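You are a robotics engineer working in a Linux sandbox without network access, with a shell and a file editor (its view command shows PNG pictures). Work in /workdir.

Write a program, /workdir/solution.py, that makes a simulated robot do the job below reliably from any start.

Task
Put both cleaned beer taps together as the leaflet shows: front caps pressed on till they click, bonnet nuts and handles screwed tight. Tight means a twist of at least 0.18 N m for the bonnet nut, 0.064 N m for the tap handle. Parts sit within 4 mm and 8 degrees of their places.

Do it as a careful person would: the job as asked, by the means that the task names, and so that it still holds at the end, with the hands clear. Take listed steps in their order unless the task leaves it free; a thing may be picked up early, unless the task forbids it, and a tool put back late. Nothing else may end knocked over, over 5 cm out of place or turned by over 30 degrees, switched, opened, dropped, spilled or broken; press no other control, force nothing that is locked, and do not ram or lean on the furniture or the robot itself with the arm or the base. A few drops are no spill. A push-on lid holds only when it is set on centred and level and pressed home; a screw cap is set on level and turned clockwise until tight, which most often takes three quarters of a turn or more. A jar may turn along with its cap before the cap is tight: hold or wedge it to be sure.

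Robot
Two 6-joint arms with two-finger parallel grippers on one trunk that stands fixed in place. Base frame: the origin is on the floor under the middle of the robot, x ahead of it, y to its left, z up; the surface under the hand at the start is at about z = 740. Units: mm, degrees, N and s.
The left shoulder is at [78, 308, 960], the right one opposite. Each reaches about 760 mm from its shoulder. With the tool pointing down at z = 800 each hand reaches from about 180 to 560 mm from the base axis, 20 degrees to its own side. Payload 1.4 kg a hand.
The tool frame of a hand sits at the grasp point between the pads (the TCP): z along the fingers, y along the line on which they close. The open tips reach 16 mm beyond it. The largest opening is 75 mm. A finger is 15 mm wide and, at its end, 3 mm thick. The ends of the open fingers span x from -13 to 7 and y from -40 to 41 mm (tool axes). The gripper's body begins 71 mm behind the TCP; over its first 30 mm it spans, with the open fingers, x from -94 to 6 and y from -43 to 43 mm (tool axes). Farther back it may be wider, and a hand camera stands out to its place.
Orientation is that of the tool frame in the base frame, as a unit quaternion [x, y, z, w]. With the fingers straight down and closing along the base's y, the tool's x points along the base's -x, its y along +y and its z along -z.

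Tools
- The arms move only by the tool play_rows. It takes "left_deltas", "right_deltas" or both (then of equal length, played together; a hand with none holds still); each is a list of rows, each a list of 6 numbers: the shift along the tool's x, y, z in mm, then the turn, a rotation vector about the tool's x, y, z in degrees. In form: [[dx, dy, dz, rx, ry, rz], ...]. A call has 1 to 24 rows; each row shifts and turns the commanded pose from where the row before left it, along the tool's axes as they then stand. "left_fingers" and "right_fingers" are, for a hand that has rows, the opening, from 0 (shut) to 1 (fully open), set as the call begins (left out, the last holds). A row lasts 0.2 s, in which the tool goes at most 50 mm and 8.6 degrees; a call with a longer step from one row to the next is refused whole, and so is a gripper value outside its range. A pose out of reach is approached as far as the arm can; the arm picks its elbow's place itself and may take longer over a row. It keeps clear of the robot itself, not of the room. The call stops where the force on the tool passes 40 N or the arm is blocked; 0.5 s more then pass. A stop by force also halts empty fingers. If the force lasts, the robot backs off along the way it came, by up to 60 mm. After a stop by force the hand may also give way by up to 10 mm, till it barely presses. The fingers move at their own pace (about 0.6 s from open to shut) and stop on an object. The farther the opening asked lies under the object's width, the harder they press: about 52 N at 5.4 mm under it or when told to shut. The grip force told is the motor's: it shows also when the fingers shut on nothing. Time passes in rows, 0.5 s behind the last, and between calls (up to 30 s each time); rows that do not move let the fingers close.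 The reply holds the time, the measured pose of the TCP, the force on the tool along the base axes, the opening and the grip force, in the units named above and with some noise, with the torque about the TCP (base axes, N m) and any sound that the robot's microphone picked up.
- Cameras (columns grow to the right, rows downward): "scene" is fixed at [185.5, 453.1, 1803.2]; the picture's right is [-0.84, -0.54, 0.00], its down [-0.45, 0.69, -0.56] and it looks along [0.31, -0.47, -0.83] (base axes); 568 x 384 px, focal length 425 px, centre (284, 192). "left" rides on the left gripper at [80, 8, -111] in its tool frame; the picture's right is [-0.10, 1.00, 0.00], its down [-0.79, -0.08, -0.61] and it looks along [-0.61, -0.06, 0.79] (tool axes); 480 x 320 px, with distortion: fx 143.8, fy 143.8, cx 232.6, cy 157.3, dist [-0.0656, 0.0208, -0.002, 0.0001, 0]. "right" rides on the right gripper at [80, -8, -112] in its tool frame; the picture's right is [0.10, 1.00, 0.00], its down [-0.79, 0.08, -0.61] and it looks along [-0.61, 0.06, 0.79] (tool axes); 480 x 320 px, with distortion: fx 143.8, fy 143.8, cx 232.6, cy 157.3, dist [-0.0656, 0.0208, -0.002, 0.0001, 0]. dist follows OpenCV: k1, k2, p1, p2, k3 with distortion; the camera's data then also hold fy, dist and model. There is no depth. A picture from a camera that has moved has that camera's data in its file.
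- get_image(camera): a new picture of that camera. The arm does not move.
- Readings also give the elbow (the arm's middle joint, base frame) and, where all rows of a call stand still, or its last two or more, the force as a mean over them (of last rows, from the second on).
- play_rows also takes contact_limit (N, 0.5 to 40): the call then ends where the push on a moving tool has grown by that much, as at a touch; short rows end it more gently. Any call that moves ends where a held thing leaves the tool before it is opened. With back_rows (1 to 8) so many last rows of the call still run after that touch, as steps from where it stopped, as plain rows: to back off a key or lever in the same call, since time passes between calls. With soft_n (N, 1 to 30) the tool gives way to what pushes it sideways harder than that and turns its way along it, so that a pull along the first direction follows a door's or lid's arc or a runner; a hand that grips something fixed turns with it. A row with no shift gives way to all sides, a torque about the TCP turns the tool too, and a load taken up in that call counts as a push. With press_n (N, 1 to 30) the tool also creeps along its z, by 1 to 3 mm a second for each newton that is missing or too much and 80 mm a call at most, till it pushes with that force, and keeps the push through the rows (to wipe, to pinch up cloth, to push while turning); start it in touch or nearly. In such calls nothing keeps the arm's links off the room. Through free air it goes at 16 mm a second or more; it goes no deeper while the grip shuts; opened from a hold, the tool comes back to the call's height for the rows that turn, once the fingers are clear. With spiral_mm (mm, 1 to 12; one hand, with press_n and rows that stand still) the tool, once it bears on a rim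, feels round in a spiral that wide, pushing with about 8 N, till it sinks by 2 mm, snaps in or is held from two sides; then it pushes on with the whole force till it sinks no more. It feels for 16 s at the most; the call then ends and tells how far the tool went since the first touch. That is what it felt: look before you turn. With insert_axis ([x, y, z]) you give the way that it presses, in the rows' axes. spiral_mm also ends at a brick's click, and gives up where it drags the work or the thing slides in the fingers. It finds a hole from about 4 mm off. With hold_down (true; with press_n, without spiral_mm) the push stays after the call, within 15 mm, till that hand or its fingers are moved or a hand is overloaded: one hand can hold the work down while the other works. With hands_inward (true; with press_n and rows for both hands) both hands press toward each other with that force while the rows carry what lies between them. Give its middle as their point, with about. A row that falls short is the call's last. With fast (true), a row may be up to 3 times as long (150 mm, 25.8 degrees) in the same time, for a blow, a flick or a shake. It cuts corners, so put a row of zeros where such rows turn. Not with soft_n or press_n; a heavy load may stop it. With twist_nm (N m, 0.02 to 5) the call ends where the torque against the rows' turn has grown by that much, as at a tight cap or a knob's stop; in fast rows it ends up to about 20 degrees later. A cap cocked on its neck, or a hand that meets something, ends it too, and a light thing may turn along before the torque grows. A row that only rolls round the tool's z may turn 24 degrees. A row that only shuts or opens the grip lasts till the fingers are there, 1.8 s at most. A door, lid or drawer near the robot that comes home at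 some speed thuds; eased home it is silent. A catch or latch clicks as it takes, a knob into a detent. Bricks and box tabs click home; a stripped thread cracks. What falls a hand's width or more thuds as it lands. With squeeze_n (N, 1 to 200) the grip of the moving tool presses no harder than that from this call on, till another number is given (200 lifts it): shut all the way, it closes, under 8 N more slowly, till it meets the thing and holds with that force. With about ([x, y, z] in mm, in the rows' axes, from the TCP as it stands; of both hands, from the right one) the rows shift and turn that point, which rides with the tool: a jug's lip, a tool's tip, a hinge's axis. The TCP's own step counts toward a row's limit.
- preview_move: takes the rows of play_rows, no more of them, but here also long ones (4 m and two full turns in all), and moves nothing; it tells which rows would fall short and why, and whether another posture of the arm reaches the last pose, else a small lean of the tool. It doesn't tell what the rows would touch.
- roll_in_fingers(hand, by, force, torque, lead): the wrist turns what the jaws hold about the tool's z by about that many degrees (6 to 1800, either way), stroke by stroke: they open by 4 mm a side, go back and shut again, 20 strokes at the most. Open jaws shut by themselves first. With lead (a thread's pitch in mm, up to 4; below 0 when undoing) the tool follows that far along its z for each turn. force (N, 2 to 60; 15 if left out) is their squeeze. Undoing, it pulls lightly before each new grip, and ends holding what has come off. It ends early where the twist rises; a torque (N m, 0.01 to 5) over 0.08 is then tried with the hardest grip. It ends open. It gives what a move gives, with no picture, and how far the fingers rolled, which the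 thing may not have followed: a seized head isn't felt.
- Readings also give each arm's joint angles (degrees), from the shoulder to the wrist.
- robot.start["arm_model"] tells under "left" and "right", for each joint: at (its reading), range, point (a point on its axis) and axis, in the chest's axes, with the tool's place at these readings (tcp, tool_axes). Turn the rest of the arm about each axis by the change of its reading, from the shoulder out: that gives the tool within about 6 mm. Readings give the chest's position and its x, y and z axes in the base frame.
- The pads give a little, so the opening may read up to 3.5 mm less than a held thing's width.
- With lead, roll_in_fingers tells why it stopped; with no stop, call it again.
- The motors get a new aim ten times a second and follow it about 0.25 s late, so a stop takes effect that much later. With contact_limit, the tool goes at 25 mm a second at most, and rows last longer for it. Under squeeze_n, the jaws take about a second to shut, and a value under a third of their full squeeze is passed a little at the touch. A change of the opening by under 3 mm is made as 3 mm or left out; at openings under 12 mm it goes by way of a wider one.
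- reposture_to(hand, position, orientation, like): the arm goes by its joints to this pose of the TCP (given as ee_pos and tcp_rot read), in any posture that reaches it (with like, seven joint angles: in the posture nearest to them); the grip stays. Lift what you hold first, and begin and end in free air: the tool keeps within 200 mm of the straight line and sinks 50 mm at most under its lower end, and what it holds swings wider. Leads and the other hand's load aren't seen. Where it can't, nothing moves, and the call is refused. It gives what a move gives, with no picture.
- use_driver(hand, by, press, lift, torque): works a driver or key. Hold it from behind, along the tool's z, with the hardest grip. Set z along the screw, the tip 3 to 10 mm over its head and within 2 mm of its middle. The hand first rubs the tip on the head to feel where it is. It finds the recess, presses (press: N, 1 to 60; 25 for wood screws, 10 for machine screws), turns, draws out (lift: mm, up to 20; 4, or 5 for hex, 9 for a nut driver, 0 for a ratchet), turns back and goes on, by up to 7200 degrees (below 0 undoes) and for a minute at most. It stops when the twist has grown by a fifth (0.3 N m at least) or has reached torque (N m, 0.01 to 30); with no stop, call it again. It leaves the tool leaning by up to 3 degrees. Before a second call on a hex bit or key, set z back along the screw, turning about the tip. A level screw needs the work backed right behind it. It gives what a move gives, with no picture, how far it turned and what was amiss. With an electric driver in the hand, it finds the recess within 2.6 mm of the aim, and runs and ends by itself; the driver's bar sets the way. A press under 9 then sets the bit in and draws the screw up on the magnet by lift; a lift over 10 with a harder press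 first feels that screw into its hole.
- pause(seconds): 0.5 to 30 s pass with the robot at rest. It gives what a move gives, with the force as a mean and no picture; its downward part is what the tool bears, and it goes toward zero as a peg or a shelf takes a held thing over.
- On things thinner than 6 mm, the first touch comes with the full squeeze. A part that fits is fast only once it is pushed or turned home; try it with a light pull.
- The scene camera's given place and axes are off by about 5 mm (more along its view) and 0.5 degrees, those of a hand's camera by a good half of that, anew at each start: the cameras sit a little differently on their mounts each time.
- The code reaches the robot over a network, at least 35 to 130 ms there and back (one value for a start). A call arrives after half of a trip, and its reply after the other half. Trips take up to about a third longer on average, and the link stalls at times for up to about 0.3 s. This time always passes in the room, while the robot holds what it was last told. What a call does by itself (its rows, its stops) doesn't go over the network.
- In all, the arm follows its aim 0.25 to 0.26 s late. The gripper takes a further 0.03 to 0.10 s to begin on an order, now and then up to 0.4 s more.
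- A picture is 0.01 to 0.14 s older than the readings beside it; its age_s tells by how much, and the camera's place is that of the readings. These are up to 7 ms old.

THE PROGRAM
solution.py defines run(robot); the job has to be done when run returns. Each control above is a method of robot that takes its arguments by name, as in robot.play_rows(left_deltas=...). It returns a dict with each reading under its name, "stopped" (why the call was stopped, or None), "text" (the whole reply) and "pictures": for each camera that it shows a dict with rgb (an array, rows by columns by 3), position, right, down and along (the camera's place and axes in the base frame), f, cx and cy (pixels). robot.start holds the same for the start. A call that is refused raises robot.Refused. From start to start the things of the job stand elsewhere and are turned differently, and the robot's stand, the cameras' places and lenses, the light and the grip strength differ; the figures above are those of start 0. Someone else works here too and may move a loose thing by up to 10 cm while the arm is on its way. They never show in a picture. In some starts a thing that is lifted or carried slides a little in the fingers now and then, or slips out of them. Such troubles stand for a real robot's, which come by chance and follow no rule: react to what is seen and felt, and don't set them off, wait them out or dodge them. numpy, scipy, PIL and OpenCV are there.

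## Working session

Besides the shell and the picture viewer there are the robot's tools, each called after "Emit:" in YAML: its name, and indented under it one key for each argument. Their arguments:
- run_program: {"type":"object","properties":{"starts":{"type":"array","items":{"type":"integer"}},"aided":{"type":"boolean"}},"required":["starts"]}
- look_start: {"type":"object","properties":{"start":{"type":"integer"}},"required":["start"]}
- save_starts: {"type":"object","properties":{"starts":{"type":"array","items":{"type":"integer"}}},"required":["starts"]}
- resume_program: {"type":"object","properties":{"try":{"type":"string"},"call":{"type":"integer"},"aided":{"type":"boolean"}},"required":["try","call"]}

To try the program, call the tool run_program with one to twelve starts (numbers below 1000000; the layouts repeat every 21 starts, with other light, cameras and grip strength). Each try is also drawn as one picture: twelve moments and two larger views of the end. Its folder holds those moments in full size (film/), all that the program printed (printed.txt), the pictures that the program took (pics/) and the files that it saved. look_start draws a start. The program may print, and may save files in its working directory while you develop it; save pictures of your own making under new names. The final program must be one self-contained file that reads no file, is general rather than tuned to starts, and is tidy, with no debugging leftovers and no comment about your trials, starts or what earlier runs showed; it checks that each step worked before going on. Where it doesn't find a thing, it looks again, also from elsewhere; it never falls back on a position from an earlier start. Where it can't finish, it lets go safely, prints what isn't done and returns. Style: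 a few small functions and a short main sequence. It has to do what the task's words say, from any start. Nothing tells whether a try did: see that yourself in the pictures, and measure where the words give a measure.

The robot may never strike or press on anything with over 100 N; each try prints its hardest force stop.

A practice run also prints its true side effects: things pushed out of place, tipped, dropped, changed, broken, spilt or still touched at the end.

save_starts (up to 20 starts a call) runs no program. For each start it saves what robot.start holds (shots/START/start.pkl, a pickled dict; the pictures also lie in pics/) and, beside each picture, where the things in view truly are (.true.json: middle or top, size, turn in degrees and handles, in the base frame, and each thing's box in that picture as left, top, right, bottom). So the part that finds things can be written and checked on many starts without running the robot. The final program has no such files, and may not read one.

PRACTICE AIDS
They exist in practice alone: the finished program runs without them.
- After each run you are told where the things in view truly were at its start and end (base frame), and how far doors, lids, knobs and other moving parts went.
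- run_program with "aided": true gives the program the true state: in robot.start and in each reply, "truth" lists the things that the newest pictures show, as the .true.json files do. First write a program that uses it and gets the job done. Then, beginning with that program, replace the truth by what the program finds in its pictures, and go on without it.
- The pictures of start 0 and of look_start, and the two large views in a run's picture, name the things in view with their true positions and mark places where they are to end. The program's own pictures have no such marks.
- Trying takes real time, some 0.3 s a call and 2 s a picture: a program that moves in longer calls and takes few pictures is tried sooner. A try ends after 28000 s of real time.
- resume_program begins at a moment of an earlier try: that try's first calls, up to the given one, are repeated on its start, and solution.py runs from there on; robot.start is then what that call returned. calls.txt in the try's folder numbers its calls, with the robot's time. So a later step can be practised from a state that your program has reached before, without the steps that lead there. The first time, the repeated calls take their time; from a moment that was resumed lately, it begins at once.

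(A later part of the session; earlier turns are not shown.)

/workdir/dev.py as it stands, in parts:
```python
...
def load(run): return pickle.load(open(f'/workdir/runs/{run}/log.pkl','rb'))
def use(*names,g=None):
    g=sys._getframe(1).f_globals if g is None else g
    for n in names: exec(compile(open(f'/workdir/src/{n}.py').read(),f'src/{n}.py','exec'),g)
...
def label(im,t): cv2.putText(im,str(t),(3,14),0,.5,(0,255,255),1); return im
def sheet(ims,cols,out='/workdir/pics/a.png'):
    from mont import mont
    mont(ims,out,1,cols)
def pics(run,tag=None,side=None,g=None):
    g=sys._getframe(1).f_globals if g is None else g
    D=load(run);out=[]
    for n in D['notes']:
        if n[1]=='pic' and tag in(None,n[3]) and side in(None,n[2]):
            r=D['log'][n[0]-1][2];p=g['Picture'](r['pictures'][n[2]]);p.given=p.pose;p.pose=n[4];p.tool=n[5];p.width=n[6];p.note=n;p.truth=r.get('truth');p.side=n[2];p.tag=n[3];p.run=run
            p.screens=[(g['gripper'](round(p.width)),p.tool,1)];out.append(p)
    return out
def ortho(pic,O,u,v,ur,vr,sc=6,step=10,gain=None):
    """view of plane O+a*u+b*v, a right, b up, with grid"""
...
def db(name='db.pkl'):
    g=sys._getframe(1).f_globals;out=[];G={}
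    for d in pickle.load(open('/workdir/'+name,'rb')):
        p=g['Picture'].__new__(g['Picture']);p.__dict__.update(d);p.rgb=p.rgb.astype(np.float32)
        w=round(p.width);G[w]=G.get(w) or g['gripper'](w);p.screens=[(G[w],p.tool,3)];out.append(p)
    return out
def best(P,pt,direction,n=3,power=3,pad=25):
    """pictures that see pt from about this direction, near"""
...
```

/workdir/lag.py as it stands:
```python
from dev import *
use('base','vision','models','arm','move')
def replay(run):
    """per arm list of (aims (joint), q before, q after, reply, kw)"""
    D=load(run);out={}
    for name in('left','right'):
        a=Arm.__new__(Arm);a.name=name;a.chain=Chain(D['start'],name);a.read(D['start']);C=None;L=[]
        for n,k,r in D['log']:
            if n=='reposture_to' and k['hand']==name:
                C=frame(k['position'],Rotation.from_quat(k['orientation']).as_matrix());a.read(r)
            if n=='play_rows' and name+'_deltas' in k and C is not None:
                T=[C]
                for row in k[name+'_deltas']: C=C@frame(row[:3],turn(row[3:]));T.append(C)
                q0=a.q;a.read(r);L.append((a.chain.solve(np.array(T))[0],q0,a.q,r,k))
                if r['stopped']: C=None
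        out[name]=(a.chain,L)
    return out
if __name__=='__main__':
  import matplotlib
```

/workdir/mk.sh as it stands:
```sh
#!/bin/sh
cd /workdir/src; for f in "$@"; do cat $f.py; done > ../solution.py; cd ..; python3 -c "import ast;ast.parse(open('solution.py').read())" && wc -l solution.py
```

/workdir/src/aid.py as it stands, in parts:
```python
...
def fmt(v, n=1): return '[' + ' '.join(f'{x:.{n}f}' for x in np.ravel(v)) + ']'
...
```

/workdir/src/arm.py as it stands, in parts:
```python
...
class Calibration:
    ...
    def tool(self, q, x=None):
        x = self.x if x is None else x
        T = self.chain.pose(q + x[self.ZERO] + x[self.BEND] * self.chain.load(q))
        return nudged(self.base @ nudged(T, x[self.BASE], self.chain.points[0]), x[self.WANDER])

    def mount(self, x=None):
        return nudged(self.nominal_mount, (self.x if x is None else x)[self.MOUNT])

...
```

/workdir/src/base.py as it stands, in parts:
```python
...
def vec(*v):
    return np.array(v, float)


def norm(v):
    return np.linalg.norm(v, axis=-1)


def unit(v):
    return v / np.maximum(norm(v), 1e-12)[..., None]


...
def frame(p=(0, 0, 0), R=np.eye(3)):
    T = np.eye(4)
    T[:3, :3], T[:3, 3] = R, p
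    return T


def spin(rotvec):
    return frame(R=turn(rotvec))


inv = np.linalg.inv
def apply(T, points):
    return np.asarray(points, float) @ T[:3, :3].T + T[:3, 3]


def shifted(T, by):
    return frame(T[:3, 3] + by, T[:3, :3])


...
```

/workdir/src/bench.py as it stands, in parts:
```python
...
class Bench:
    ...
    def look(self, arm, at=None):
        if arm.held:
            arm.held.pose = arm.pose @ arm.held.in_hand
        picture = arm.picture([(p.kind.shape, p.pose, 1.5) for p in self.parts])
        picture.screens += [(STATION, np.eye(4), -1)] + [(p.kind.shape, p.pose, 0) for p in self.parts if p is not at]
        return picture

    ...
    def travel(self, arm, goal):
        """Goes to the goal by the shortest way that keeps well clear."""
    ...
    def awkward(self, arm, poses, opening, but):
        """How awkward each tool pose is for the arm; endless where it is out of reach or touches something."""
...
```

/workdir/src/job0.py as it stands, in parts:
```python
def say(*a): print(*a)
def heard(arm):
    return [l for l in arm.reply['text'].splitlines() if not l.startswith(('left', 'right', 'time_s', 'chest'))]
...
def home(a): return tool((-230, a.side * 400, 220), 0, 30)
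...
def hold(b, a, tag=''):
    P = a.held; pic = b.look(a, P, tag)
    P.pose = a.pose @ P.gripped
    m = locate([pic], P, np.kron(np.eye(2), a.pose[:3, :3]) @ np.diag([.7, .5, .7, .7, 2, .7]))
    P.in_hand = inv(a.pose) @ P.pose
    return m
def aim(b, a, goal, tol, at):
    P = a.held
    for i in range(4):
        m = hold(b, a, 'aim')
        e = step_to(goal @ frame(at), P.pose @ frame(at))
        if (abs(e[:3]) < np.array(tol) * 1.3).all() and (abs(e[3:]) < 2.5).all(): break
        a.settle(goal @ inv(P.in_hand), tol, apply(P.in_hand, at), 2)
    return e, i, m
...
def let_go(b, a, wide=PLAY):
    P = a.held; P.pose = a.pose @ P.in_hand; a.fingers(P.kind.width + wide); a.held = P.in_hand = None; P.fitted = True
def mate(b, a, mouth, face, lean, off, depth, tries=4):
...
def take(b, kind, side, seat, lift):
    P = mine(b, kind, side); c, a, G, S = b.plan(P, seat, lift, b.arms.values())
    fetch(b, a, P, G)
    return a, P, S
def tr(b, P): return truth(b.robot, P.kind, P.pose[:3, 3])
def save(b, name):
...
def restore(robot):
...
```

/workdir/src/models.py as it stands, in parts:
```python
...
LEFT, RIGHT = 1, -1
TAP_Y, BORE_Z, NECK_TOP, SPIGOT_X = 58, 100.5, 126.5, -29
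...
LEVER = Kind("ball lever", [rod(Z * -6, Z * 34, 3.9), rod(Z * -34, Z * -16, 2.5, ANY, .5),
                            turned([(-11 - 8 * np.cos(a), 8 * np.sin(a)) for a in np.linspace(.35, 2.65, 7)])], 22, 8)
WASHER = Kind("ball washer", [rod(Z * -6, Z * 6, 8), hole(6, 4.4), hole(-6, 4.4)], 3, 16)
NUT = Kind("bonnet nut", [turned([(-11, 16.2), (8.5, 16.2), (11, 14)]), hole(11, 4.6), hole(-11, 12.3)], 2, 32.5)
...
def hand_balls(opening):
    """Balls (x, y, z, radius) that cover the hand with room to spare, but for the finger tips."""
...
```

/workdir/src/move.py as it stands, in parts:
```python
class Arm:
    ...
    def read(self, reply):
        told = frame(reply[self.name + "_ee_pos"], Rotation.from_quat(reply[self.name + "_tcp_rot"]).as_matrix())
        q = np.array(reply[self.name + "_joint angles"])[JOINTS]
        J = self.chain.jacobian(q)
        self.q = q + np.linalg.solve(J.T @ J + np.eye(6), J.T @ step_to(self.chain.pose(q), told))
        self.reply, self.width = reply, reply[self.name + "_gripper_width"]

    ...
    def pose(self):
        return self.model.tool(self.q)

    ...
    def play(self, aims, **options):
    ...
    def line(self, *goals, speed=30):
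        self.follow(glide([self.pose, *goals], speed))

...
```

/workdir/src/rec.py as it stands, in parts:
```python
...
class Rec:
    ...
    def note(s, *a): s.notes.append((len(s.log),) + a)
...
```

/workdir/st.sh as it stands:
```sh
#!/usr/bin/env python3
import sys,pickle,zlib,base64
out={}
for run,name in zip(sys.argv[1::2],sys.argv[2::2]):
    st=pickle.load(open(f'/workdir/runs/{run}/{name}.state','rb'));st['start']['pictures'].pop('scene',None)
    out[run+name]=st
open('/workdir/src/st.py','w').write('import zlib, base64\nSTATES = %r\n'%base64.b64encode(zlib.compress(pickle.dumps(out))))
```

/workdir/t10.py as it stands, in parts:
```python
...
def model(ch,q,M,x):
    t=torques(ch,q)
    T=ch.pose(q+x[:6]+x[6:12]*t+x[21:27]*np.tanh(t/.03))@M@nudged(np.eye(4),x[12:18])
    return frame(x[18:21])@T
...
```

Emit:
resume_program:
  try: "012_start1"
  call: 81
  aided: true

```text
start 1: the program ran to its end; ended at 156 s after 48 calls; force stops 0; side effects: none; picture: runs/013_start1/film.png
truly, at the start (base frame, mm): valve piston middle [375.0, 410.0, 767.0], turned -90.0 degrees; ball lever middle [445.0, 410.0, 788.0], turned -90.0 degrees; brass collar middle [416.0, 85.0, 746.0], turned 18.0 degrees; beer badge middle [517.0, 310.0, 787.0], turned -90.0 degrees; valve piston middle [375.0, -190.0, 767.0], turned -90.0 degrees; ball lever middle [445.0, -190.0, 788.0], turned -90.0 degrees; ball washer middle [382.0, -304.0, 756.0], turned 84.0 degrees; brass collar middle [488.0, -78.0, 749.0], turned -104.0 degrees; water badge middle [517.0, -290.0, 787.0], turned -90.0 degrees; front cap middle [379.0, 302.0, 763.0], turned -81.0 degrees; bonnet nut middle [471.0, 300.0, 761.0], turned -76.0 degrees; tap handle middle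 [506.0, 385.0, 761.0], turned -19.0 degrees; front cap middle [358.0, -226.0, 763.0], turned -84.0 degrees; bonnet nut middle [446.0, -259.0, 761.0], turned -142.0 degrees; tap handle middle [517.0, -190.0, 797.0], turned -90.0 degrees
truly, at the end (base frame, mm): ball lever middle [505.0, 108.0, 878.0], turned -128.0 degrees; brass collar middle [416.0, 85.0, 746.0], turned 18.0 degrees; beer badge middle [517.0, 310.0, 787.0], turned -90.0 degrees; valve piston middle [375.0, -190.0, 767.0], turned -90.0 degrees; ball lever middle [445.0, -190.0, 788.0], turned -90.0 degrees; ball washer middle [382.0, -304.0, 756.0], turned 84.0 degrees; brass collar middle [488.0, -78.0, 749.0], turned -104.0 degrees; water badge middle [517.0, -290.0, 787.0], turned -90.0 degrees; front cap middle [473.0, 108.0, 840.0], turned -90.0 degrees; bonnet nut middle [471.0, 300.0, 761.0], turned -76.0 degrees; tap handle middle [506.0, 385.0, 761.0], turned -19.0 degrees; front cap middle [358.0, -226.0, 763.0], turned -84.0 degrees; bonnet nut middle [446.0, -259.0, 761.0], turned -142.0 degrees; tap handle middle [517.0, -190.0, 797.0], turned -90.0 degrees
from 012_start1capon
[12.0 0.0 -1.1] [8.1 1.3 -0.2 -0.2 0.7 -0.1] [-10.6, 1.8, -0.2] [-33 58 100] y-90 t89 []
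[16.0 0.0 -5.5] [7.0 0.5 -0.2 -0.1 0.9 -0.2] [-13.2, 1.4, 2.2] [-33 58 100] y-90 t89 []
[19.0 0.0 -8.8] [6.9 0.4 -0.4 -0.1 0.9 -0.2] [-16.0, 1.2, 4.4] [-33 58 100] y-90 t89 []
[22.0 0.0 -12.1] [6.8 0.3 -0.3 -0.1 0.9 -0.2] [-19.1, 1.4, 8.1] [-33 58 99] y-90 t89 []
[25.0 0.0 -15.4] [7.0 0.4 -0.4 -0.1 0.9 -0.2] [-22.2, 1.9, 11.8] [-33 58 99] y-90 t90 []
[28.0 0.0 -18.7] [7.8 0.4 0.1 -0.1 0.7 -0.1] [-24.5, 2.5, 15.0] [-32 58 100] y-90 t90 ['heard: snap']
[-32 58 100] y-90 t90 [-4 58 99] y-90 t0
SAVED cap call 17 t None
ball lever left loc [-1.2 -0.3 0.3 0.3 0.2 0.0] 0.63 w 6.8 G err [0.9 -0.0 -0.3 0.3 -0.2 -0.2]
[-0.2 -0.5 0.7 0.0 0.7 0.6] 1 [0.3 57.5 144.7] [1 57 145] y-129 t0
SAVED leverabove call 38 t None
3 [-0.2 57.8 137.9] [0 58 138] y-130 t0 []
-3 [0.2 57.8 137.8] [0 58 138] y-130 t0 []
-10 [1.1 58.1 137.3] [0 58 138] y-130 t1 []
[0 58 138] y-128 t1
SAVED lever call 48 t None
real 64 cpu 3
```

Emit:
resume_program:
  try: "012_start10"
  call: 131
  aided: true

```text
start 10: the program ran to its end; ended at 173 s after 2 calls; force stops 0; side effects: none; picture: runs/014_start10/film.png
truly, at the start (base frame, mm): valve piston middle [425.0, 360.0, 767.0], turned -90.0 degrees; ball lever middle [495.0, 360.0, 788.0], turned -90.0 degrees; ball washer middle [495.0, 76.0, 746.0], turned -7.0 degrees; brass collar middle [386.0, -29.0, 746.0], turned -178.0 degrees; beer badge middle [567.0, 260.0, 787.0], turned -90.0 degrees; valve piston middle [425.0, -240.0, 767.0], turned -90.0 degrees; ball lever middle [495.0, -240.0, 788.0], turned -90.0 degrees; ball washer middle [421.0, -437.0, 746.0], turned 65.0 degrees; brass collar middle [512.0, -138.0, 746.0], turned -33.0 degrees; water badge middle [567.0, -340.0, 787.0], turned -90.0 degrees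; front cap middle [431.0, 242.0, 763.0], turned -70.0 degrees; bonnet nut middle [489.0, 269.0, 761.0], turned -126.0 degrees; tap handle middle [581.0, 326.0, 761.0], turned -1.0 degrees; front cap middle [418.0, -336.0, 763.0], turned -68.0 degrees; bonnet nut middle [477.0, -312.0, 761.0], turned -80.0 degrees; tap handle middle [567.0, -240.0, 797.0], turned -90.0 degrees
truly, at the end (base frame, mm): ball lever middle [495.0, 360.0, 788.0], turned -90.0 degrees; ball washer middle [495.0, 76.0, 746.0], turned -7.0 degrees; brass collar middle [386.0, -29.0, 746.0], turned -178.0 degrees; beer badge middle [567.0, 260.0, 787.0], turned -90.0 degrees; valve piston middle [425.0, -240.0, 767.0], turned -90.0 degrees; ball lever middle [495.0, -240.0, 788.0], turned -90.0 degrees; ball washer middle [421.0, -437.0, 746.0], turned 65.0 degrees; brass collar middle [512.0, -138.0, 746.0], turned -33.0 degrees; water badge middle [567.0, -340.0, 787.0], turned -90.0 degrees; front cap middle [521.0, 58.0, 840.0], turned -90.0 degrees; bonnet nut middle [489.0, 269.0, 761.0], turned -126.0 degrees; tap handle middle [581.0, 326.0, 761.0], turned -1.0 degrees; front cap middle [418.0, -336.0, 763.0], turned -68.0 degrees; bonnet nut middle [477.0, -312.0, 761.0], turned -80.0 degrees; tap handle middle [567.0, -240.0, 797.0], turned -90.0 degrees
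from 012_start10capon
[-34 58 100] y-90 t90
Traceback (most recent call last):
  File "solution.py", line 762, in run
    try: main(R)
         ~~~~^^^
  File "solution.py", line 909, in main
    b.travel(a, T(-75)); b.look(a, P, 'loose'); say(tr(b, P), fmt(a.q)); a.fingers(0); a.line(T(-52), speed=8); b.look(a, P); a.settle(T(-50), (2, 1, 1))
    ~~~~~~~~^^^^^^^^^^^
  File "solution.py", line 705, in travel
    raise Trouble("no clear way")
<run_path>.Trouble: no clear way
real 3 cpu 2
```

```bash
cd /workdir; cat > t31.py <<'E'
exec(open('lag.py').read().split("if __name__")[0])
P=pics('013_start1');ims=[]
print([p.tag for p in P])
for tag,i,z in(('lever',0,180),('aim',-1,140),('down',0,135),('done',-1,135)):
    p=[p for p in P if p.tag==tag][i];pt=vec(0,58,z);d=unit((p.eye-pt)*(1,1,0));u=np.cross(Z,d)
    ims.append(label(ortho(p,pt*(1,1,0),u,Z,(-25,25),(z-42,z+42),8,5,.6),tag))
sheet(ims,4)
E
python3 t31.py
```

```text
['press', 'press', 'press', 'press', 'press', 'press', 'done', '', '', '', 'gripped', 'lever', 'aim', 'aim', 'down', 'down', 'down', 'done']
```

View /workdir/pics/a.png

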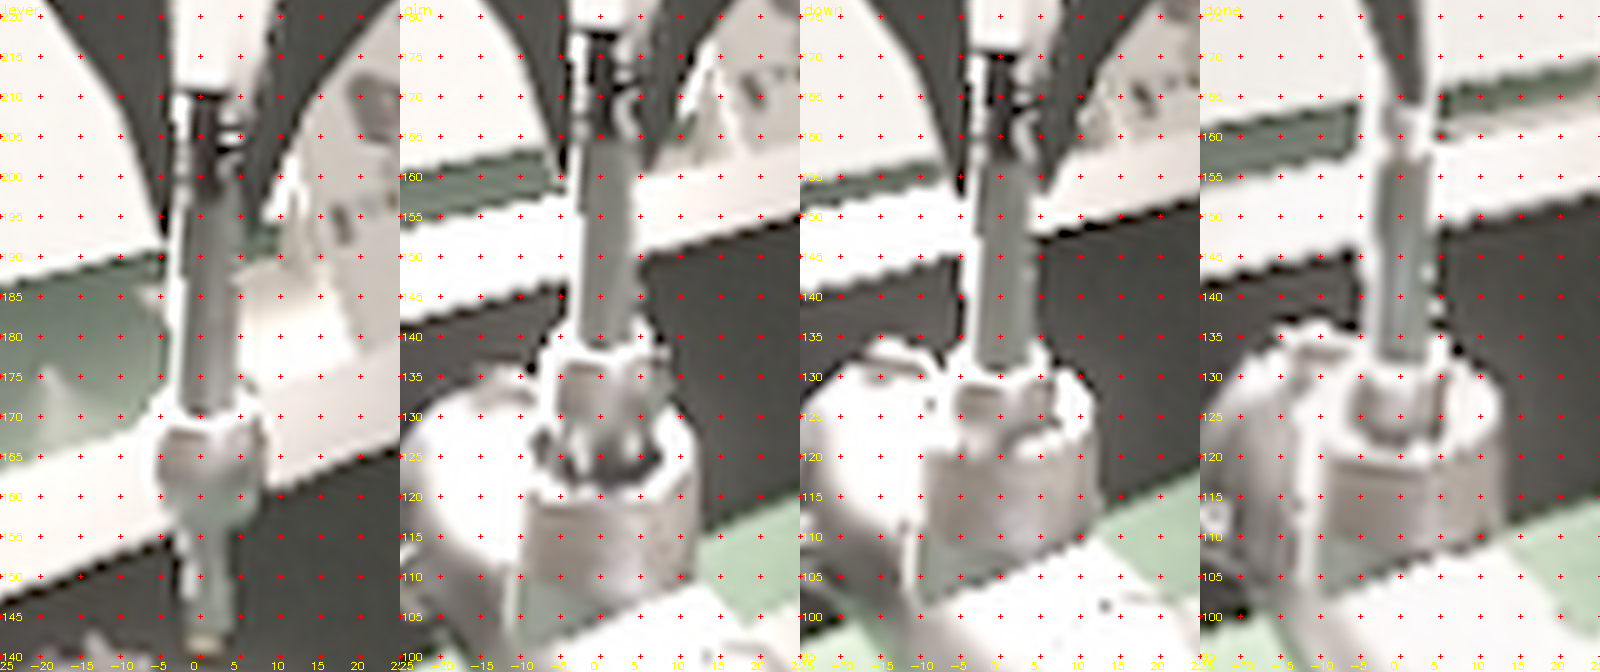

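View /workdir/runs/013_start1/film.png

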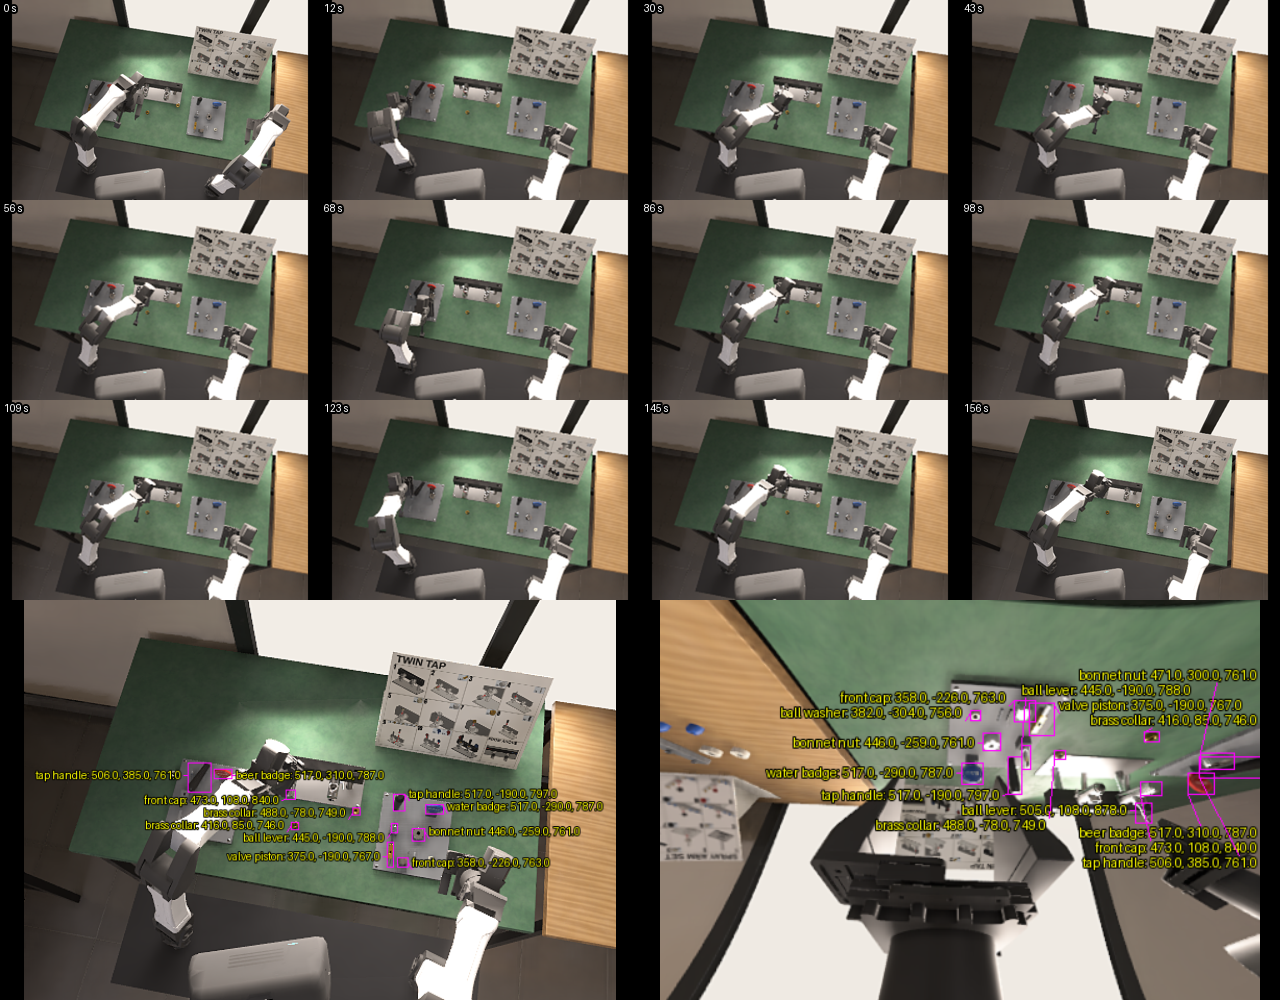

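```bash
cd /workdir; tail -2 runs/013_start1/calls.txt; python3 - <<'E'
exec(open('lag.py').read().split("if __name__")[0])
D=load('013_start1')
for t in D['log'][-1][2]['truth']: 
    if t['centre'][2]>800: print(t)
D=load('012_start1')
for t in D['log'][44][2]['truth']: 
    if t['centre'][2]>800: print(t)
E
cat > src/e7.py <<'E'
def lever(b, side):
    y = side * TAP_Y
    a, P, S = take(b, LEVER, side, frame((0, y, 134)), 30)
    b.travel(a, shifted(S, Z * 45) @ inv(P.in_hand)); hold(b, a, 'lever')
    a.line(shifted(S, Z * 12) @ inv(P.in_hand), speed=8)
    e, i, m = aim(b, a, shifted(S, Z * 10), (.7, .7, 1.5), -Z * 34); say(fmt(e), i, fmt(P.pose[:3, 3]), tr(b, P))
    for dz in (-3, -12):
        a.line(shifted(S, Z * dz) @ inv(P.in_hand), speed=3); s = heard(a); hold(b, a, 'down'); say(dz, fmt(P.pose[:3, 3]), tr(b, P), s)
    a.play([a.q] * 2); let_go(b, a); a.line(shifted(a.pose, vec(-30, 0, 20)), speed=15); b.look(a, P, 'done'); say(tr(b, P))
    return P
def ring(b, kind, side, L, depth):
    top = L.pose @ frame(Z * 34)
    a, P, S = take(b, kind, side, top @ frame(Z * (kind.half - depth)), depth + 10)
    mouth = S @ frame(Z * (depth - kind.half))
    mate(b, a, mouth, -kind.half, -8, 1.5, 12); save(b, kind.name.split()[1] + 'on')
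    for d in (depth - 6, depth + 5):
        a.line(mouth @ frame(Z * (kind.half - d)) @ inv(P.in_hand), speed=4); s = heard(a); hold(b, a, 'down'); say(d, fmt(P.pose[:3, 3]), tr(b, P), tr(b, L), s)
    a.play([a.q] * 2); let_go(b, a); a.line(shifted(a.pose, vec(-30, 0, 20)), speed=15); b.look(a, P, 'done'); say(tr(b, P), tr(b, L))
    save(b, kind.name.split()[1])
def main(robot):
    b = restore(robot)
    L = [p for p in b.parts if p.kind is LEVER and p.fitted][0]; L.pose = frame((0, 58, 138))
    lever(b, RIGHT)
    ring(b, WASHER, LEFT, L, 38)
    ring(b, NUT, LEFT, L, 48)
E
./st.sh 013_start1 lever; ./mk.sh base vision models arm move bench rec aid st job0 e7
```

```text
128 155.9 s play_rows
129 155.9 s get_image
{'name': 'valve piston', 'centre': [501.0, 107.0, 839.0], 'size': [11.0, 68.0, 11.0], 'yaw': -90.0, 'tilt': 0, 'foot_top_z': [834.0, 845.0]}
{'name': 'ball lever', 'centre': [505.0, 108.0, 878.0], 'size': [16.0, 16.0, 68.0], 'yaw': -128.0, 'tilt': 1, 'foot_top_z': [844.0, 912.0]}
{'name': 'front cap', 'centre': [473.0, 108.0, 840.0], 'size': [27.0, 27.0, 20.0], 'yaw': -90.0, 'tilt': 90, 'foot_top_z': [826.0, 854.0]}
{'name': 'valve piston', 'centre': [501.0, 108.0, 839.0], 'size': [11.0, 68.0, 11.0], 'yaw': -90.0, 'tilt': 0, 'foot_top_z': [834.0, 845.0]}
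917 solution.py
```

Emit:
resume_program:
  try: "013_start1"
  call: 129
  aided: true

```text
start 1: the program ran to its end; ended at 282 s after 91 calls; force stops 0; side effects: none; picture: runs/015_start1/film.png
truly, at the start (base frame, mm): valve piston middle [375.0, 410.0, 767.0], turned -90.0 degrees; ball lever middle [445.0, 410.0, 788.0], turned -90.0 degrees; brass collar middle [416.0, 85.0, 746.0], turned 18.0 degrees; beer badge middle [517.0, 310.0, 787.0], turned -90.0 degrees; valve piston middle [375.0, -190.0, 767.0], turned -90.0 degrees; ball lever middle [445.0, -190.0, 788.0], turned -90.0 degrees; ball washer middle [382.0, -304.0, 756.0], turned 84.0 degrees; brass collar middle [488.0, -78.0, 749.0], turned -104.0 degrees; water badge middle [517.0, -290.0, 787.0], turned -90.0 degrees; front cap middle [379.0, 302.0, 763.0], turned -81.0 degrees; bonnet nut middle [471.0, 300.0, 761.0], turned -76.0 degrees; tap handle middle [506.0, 385.0, 761.0], turned -19.0 degrees; front cap middle [358.0, -226.0, 763.0], turned -84.0 degrees; bonnet nut middle [446.0, -259.0, 761.0], turned -142.0 degrees; tap handle middle [517.0, -190.0, 797.0], turned -90.0 degrees
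truly, at the end (base frame, mm): ball lever middle [505.0, 107.0, 877.0], turned -107.0 degrees; brass collar middle [416.0, 85.0, 746.0], turned 18.0 degrees; beer badge middle [517.0, 310.0, 787.0], turned -90.0 degrees; valve piston middle [375.0, -190.0, 767.0], turned -90.0 degrees; ball lever middle [505.0, -8.0, 870.0], turned -80.0 degrees; ball washer middle [382.0, -304.0, 756.0], turned 84.0 degrees; brass collar middle [488.0, -78.0, 749.0], turned -104.0 degrees; water badge middle [517.0, -290.0, 787.0], turned -90.0 degrees; front cap middle [473.0, 108.0, 840.0], turned -90.0 degrees; bonnet nut middle [506.0, 107.0, 876.0], turned -100.0 degrees; tap handle middle [506.0, 385.0, 761.0], turned -19.0 degrees; front cap middle [358.0, -226.0, 763.0], turned -84.0 degrees; bonnet nut middle [446.0, -259.0, 761.0], turned -142.0 degrees; tap handle middle [517.0, -190.0, 797.0], turned -90.0 degrees
from 013_start1lever
ball lever right loc [-0.7 -0.6 0.1 0.3 0.6 0.0] 0.63 w 6.8 G err [-0.4 -0.0 0.2 -0.4 -0.2 0.1]
[-0.5 -0.4 0.0 -0.7 -0.4 -0.7] 1 [-0.8 -58.0 144.0] [0 -59 144] y-81 t1
-3 [-0.5 -59.2 130.9] [-1 -58 132] y-80 t0 []
-12 [0.0 -58.6 129.3] [0 -58 130] y-80 t1 []
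[0 -58 130] y-80 t0
ball washer left loc [0.1 0.2 0.2 0.1 0.1 0.0] 0.62 w 14.4 G err [-0.8 -0.0 -0.4 0.5 -0.3 -0.2]
 mate [0.7 0.7 0.8] 0 0.63 [-1.4 59.9 181.8] [-2 60 182] y-49 t11 | [1.0 -0.6 -4.6] [0.5 1.5 -11.0 0.6 -0.3 -0.1] []
SAVED washeron call 99 t 230.6
32 [-0.9 56.9 148.7] [-1 57 149] y-49 t3 [-1 57 137] y-119 t2 []
43 [0.8 58.9 137.8] [0 59 138] y-49 t1 [0 59 137] y-117 t2 []
[1 59 137] y-49 t3 [0 59 137] y-116 t3
SAVED washer call 107 t None
bonnet nut left loc [-0.6 -0.2 0.7 0.0 -0.2 0.0] 0.52 w 31.5 G err [-0.8 0.0 -0.3 0.2 -0.2 0.0]
 mate [0.5 0.4 0.1] 1 0.55 [-2.1 59.8 186.0] [-2 59 185] y-101 t6 | [-1.1 0.6 -7.2] [-1.9 2.1 -13.7 0.6 0.3 -0.2] []
SAVED nuton call 131 t 272.7
42 [-1.6 58.1 139.8] [-1 57 139] y-100 t2 [-1 58 137] y-111 t2 []
53 [0.7 57.7 136.1] [1 57 136] y-101 t1 [0 57 137] y-108 t0 []
[1 57 136] y-100 t1 [0 57 137] y-107 t0
SAVED nut call 139 t None
real 142 cpu 5
```

```bash
cd /workdir; cat > t28.py <<'E'
from dev import *
use('base','vision','models')
P=db();ims=[];O=vec(555,-100,740)
for y in(360,-240):
    pt=O+(-126,y,32.5)
    for d in((0,0,1),(-1,0,1),(0,1,1),(0,-1,1)):
        p=best(P,pt,d,1,2,10)[0];ims.append(label(ortho(p,pt+(-4,0,0),X,Y,(-20,28),(-12,12),8,4,.6),(p.eye-pt).round()))
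P=pics('012_start1')+pics('012_start10')+pics('012_start0')
for p in P:
    T=[T for n,T in p.note[8] if n=='piston'];T=max(T,key=lambda T:T[1,3])
    if T[2,3]<30 and norm(p.eye-T[:3,3])<200 and len(ims)<16: ims.append(label(ortho(p,T[:3,3]+(0,0,5.5),X,Y,(-20,28),(-12,12),8,4,.8),(p.eye-T[:3,3]).round()))
sheet(ims,4)
E
python3 t28.py
```

```text
(no output)
```

View /workdir/pics/a.png

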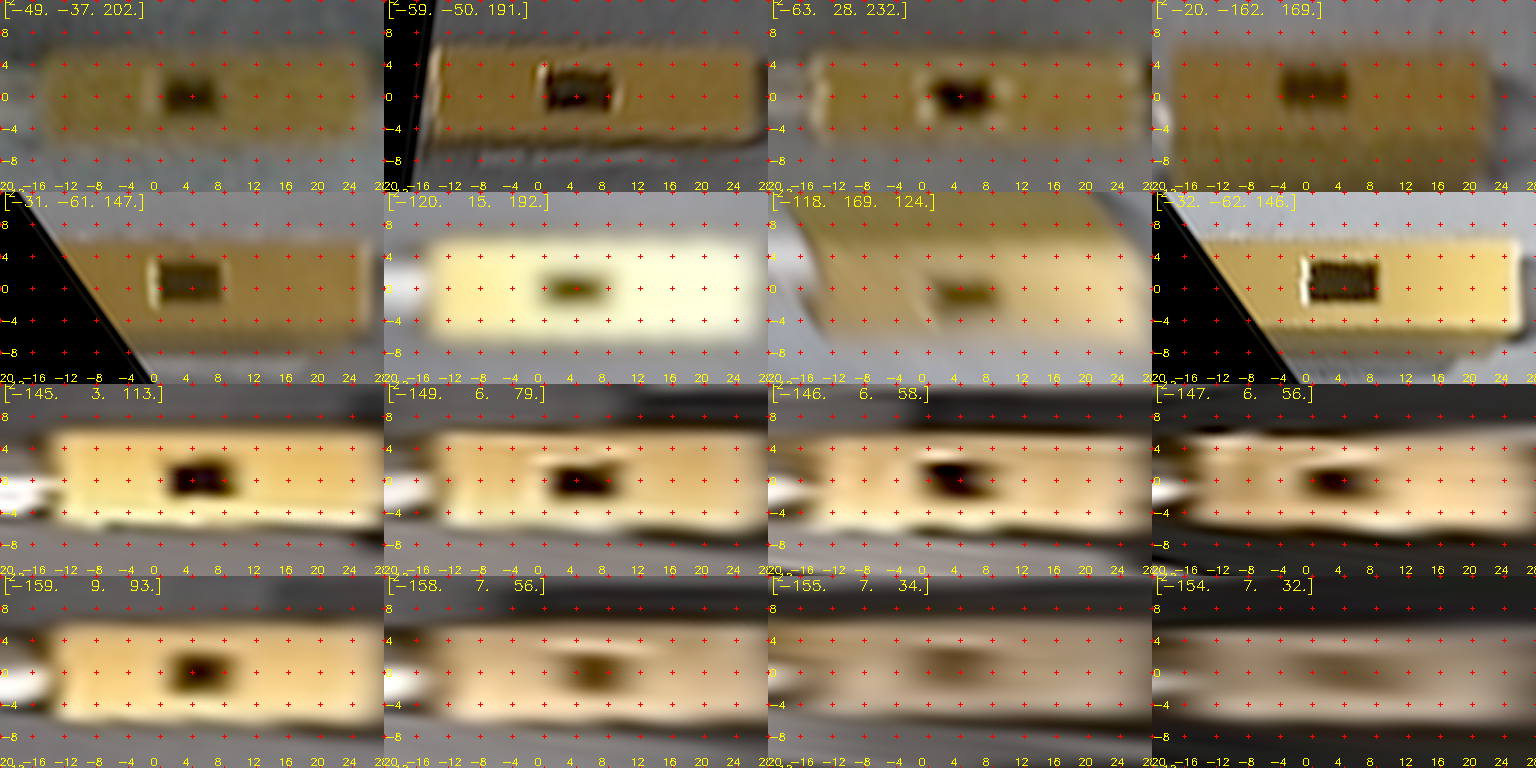

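```bash
cd /workdir
cat >> src/job0.py <<'E'
def view(b, a, point, eye):
    """dev: put a's camera at eye so that it sees point"""
    o = b.arms[-a.side]; ob = hand_balls(round(o.width)); oc = apply(o.pose, ob[:, :3]); hb = hand_balls(round(a.width))
    T = np.array([tool((0, 0, 0), y, p) @ spin(Z * r) for y in range(-120, 121, 10) for p in range(0, 121, 10) for r in (-60, -30, 0, 30, 60)])
    T[:, :3, 3] = eye - T[:, :3, :3] @ a.model.mount()[:3, 3]
    d = np.einsum('i,nij->nj', unit(point - eye), (T @ a.model.mount())[:, :3, :3])
    T = T[(d[:, 2] > .3) & (abs(d[:, 0] / d[:, 2]) < 1) & (d[:, 1] / d[:, 2] < -.15) & (d[:, 1] / d[:, 2] > -.8)]
    c = b.awkward(a, T, a.width, [])
    for i in np.argsort(c):
        if (cdist(apply(T[i], hb[:, :3]), oc) - hb[:, 3:] - ob[:, 3]).min() > 12 and c[i] < 1e3:
            b.travel(a, shifted(T[i], unit(eye - point) * 70)); b.look(a); a.line(T[i], speed=12); b.look(a, None, 'inspect'); a.line(shifted(T[i], unit(eye - point) * 70), speed=20); return
    print('no view')
E
cat > src/e7.py <<'E'
def lever(b, side):
    y = side * TAP_Y; LEVER.round = False
    a, P, S = take(b, LEVER, side, frame((0, y, 134)), 30)
    W = frame((-130, 60, 200)); b.travel(a, W @ inv(P.in_hand)); hold(b, a); foot = apply(P.pose, -Z * 26); b.robot.note('foot', foot)
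    o = b.arms[-a.side]; view(b, o, foot, foot + vec(0, -70, -10)); view(b, o, foot, foot + vec(-45, -55, -25)); b.travel(o, home(o))
    b.travel(a, shifted(S, Z * 45) @ inv(P.in_hand)); hold(b, a, 'lever')
    a.line(shifted(S, Z * 12) @ inv(P.in_hand), speed=8)
    e, i, m = aim(b, a, shifted(S, Z * 10), (.7, .5, 1.5), -Z * 34); say(fmt(e), i, fmt(P.pose[:3, 3]), tr(b, P)); save(b, 'leverabove')
    for dz in (-3, -12):
        a.line(shifted(S, Z * dz) @ inv(P.in_hand), speed=3); s = heard(a); hold(b, a, 'down'); say(dz, fmt(P.pose[:3, 3]), tr(b, P), s)
    a.play([a.q] * 2); let_go(b, a); a.line(shifted(a.pose, vec(-30, 0, 20)), speed=15); b.look(a, P, 'done'); say(tr(b, P)); save(b, 'lever')
    return P
def ring(b, kind, side, L, depth):
    top = L.pose @ frame(Z * 34)
    a, P, S = take(b, kind, side, top @ frame(Z * (kind.half - depth)), depth + 10)
    mouth = S @ frame(Z * (depth - kind.half))
    mate(b, a, mouth, -kind.half, -8, 1.5, 12); save(b, kind.name.split()[1] + 'on')
    for d in (depth - 6, depth + 5):
        a.line(mouth @ frame(Z * (kind.half - d)) @ inv(P.in_hand), speed=4); s = heard(a); hold(b, a, 'down'); say(d, fmt(P.pose[:3, 3]), tr(b, P), tr(b, L), s)
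    a.play([a.q] * 2); let_go(b, a); a.line(shifted(a.pose, vec(-30, 0, 20)), speed=15); b.look(a, P, 'done'); say(tr(b, P), tr(b, L))
    save(b, kind.name.split()[1])
def main(robot):
    b = restore(robot); robot.calls0 = 98
    L = lever(b, LEFT)
    if L.pose[2, 3] > 133: return
    L.pose = frame((0, 58, 130))
    ring(b, WASHER, LEFT, L, 38)
    ring(b, NUT, LEFT, L, 48)
E
./st.sh 013_start1 cap; ./mk.sh base vision models arm move bench rec aid st job0 e7
```

```text
932 solution.py
```

Emit:
resume_program:
  try: "013_start1"
  call: 98
  aided: true

```text
start 1: the program ran to its end; ended at 337 s after 155 calls; force stops 0; side effects: none; picture: runs/016_start1/film.png
truly, at the start (base frame, mm): valve piston middle [375.0, 410.0, 767.0], turned -90.0 degrees; ball lever middle [445.0, 410.0, 788.0], turned -90.0 degrees; brass collar middle [416.0, 85.0, 746.0], turned 18.0 degrees; beer badge middle [517.0, 310.0, 787.0], turned -90.0 degrees; valve piston middle [375.0, -190.0, 767.0], turned -90.0 degrees; ball lever middle [445.0, -190.0, 788.0], turned -90.0 degrees; ball washer middle [382.0, -304.0, 756.0], turned 84.0 degrees; brass collar middle [488.0, -78.0, 749.0], turned -104.0 degrees; water badge middle [517.0, -290.0, 787.0], turned -90.0 degrees; front cap middle [379.0, 302.0, 763.0], turned -81.0 degrees; bonnet nut middle [471.0, 300.0, 761.0], turned -76.0 degrees; tap handle middle [506.0, 385.0, 761.0], turned -19.0 degrees; front cap middle [358.0, -226.0, 763.0], turned -84.0 degrees; bonnet nut middle [446.0, -259.0, 761.0], turned -142.0 degrees; tap handle middle [517.0, -190.0, 797.0], turned -90.0 degrees
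truly, at the end (base frame, mm): ball lever middle [506.0, 108.0, 870.0], turned -90.0 degrees; brass collar middle [416.0, 85.0, 746.0], turned 18.0 degrees; beer badge middle [517.0, 310.0, 787.0], turned -90.0 degrees; valve piston middle [375.0, -190.0, 767.0], turned -90.0 degrees; ball lever middle [445.0, -190.0, 788.0], turned -90.0 degrees; ball washer middle [382.0, -304.0, 756.0], turned 84.0 degrees; brass collar middle [488.0, -78.0, 749.0], turned -104.0 degrees; water badge middle [517.0, -290.0, 787.0], turned -90.0 degrees; front cap middle [473.0, 108.0, 840.0], turned -90.0 degrees; bonnet nut middle [505.0, 108.0, 873.0], turned -102.0 degrees; tap handle middle [506.0, 385.0, 761.0], turned -19.0 degrees; front cap middle [358.0, -226.0, 763.0], turned -84.0 degrees; bonnet nut middle [446.0, -259.0, 761.0], turned -142.0 degrees; tap handle middle [517.0, -190.0, 797.0], turned -90.0 degrees
from 013_start1cap
ball lever left loc [-1.1 -0.0 0.5 0.6 0.7 -0.8] 0.60 w 6.5 G err [-0.1 0.0 0.3 0.4 -0.5 -0.3]
[-0.8 -0.3 -0.4 -0.5 0.6 0.6] 1 [-0.5 58.0 143.6] [0 58 143] y-89 t1
SAVED leverabove call 132 t None
-3 [-0.7 57.7 131.6] [0 58 131] y-89 t1 []
-12 [-0.6 59.1 129.4] [1 58 130] y-89 t1 []
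[1 58 130] y-89 t0
SAVED lever call 140 t None
ball washer left loc [0.2 0.3 0.1 0.1 0.1 0.0] 0.59 w 14.4 G err [0.8 -0.0 -1.4 0.1 -1.1 -0.2]
 mate [-0.2 -0.3 -0.8] 1 0.58 [-2.2 58.9 172.1] [-3 59 172] y-50 t10 | [3.0 -0.6 -2.6] [8.7 -2.1 0.1 -0.4 -2.1 -0.3] []
  blocked [8 57 171] y-49 t4
 mate [-0.4 0.0 1.5] 1 0.64 [-2.4 59.2 174.4] [-4 59 174] y-49 t10 | [1.6 -1.1 -2.3] [8.6 -2.8 0.1 -0.6 -2.0 0.1] []
  blocked [8 57 171] y-49 t4
 mate [-0.4 0.1 0.6] 1 0.63 [-2.3 59.3 173.6] [-3 59 174] y-49 t9 | [2.4 -0.1 -2.6] [7.9 -2.6 0.0 -0.8 -1.7 0.1] []
  blocked [7 56 171] y-49 t4
 mate [0.2 0.0 0.7] 2 0.67 [-1.7 59.1 173.7] [-3 59 174] y-49 t9 | [1.2 -1.2 -3.5] [1.1 0.4 -9.6 -0.1 -0.1 0.2] []
SAVED washeron call 210 t 280.6
32 [1.3 58.0 140.8] [0 58 141] y-49 t3 [0 58 130] y-90 t0 []
43 [1.3 58.2 131.3] [1 59 132] y-49 t0 [1 58 130] y-90 t0 []
[0 58 130] y-48 t0 [1 58 130] y-90 t0
SAVED washer call 218 t None
bonnet nut left loc [-0.9 -0.2 1.0 -0.2 -0.3 0.0] 0.57 w 31.5 G err [-0.5 0.0 1.0 0.4 -1.2 -0.1]
 mate [-0.5 0.1 -0.7] 1 0.51 [-3.1 59.7 177.2] [-2 58 177] y-101 t5 | [-0.3 1.7 -6.1] [-1.1 3.0 -13.2 0.5 0.3 -0.3] []
SAVED nuton call 245 t 327.1
42 [0.5 58.6 136.6] [2 58 136] y-101 t3 [1 58 130] y-90 t1 []
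53 [-0.6 58.5 134.0] [0 58 133] y-102 t0 [1 58 130] y-90 t0 []
[0 58 133] y-102 t0 [1 58 130] y-90 t0
SAVED nut call 253 t None
real 258 cpu 7
```

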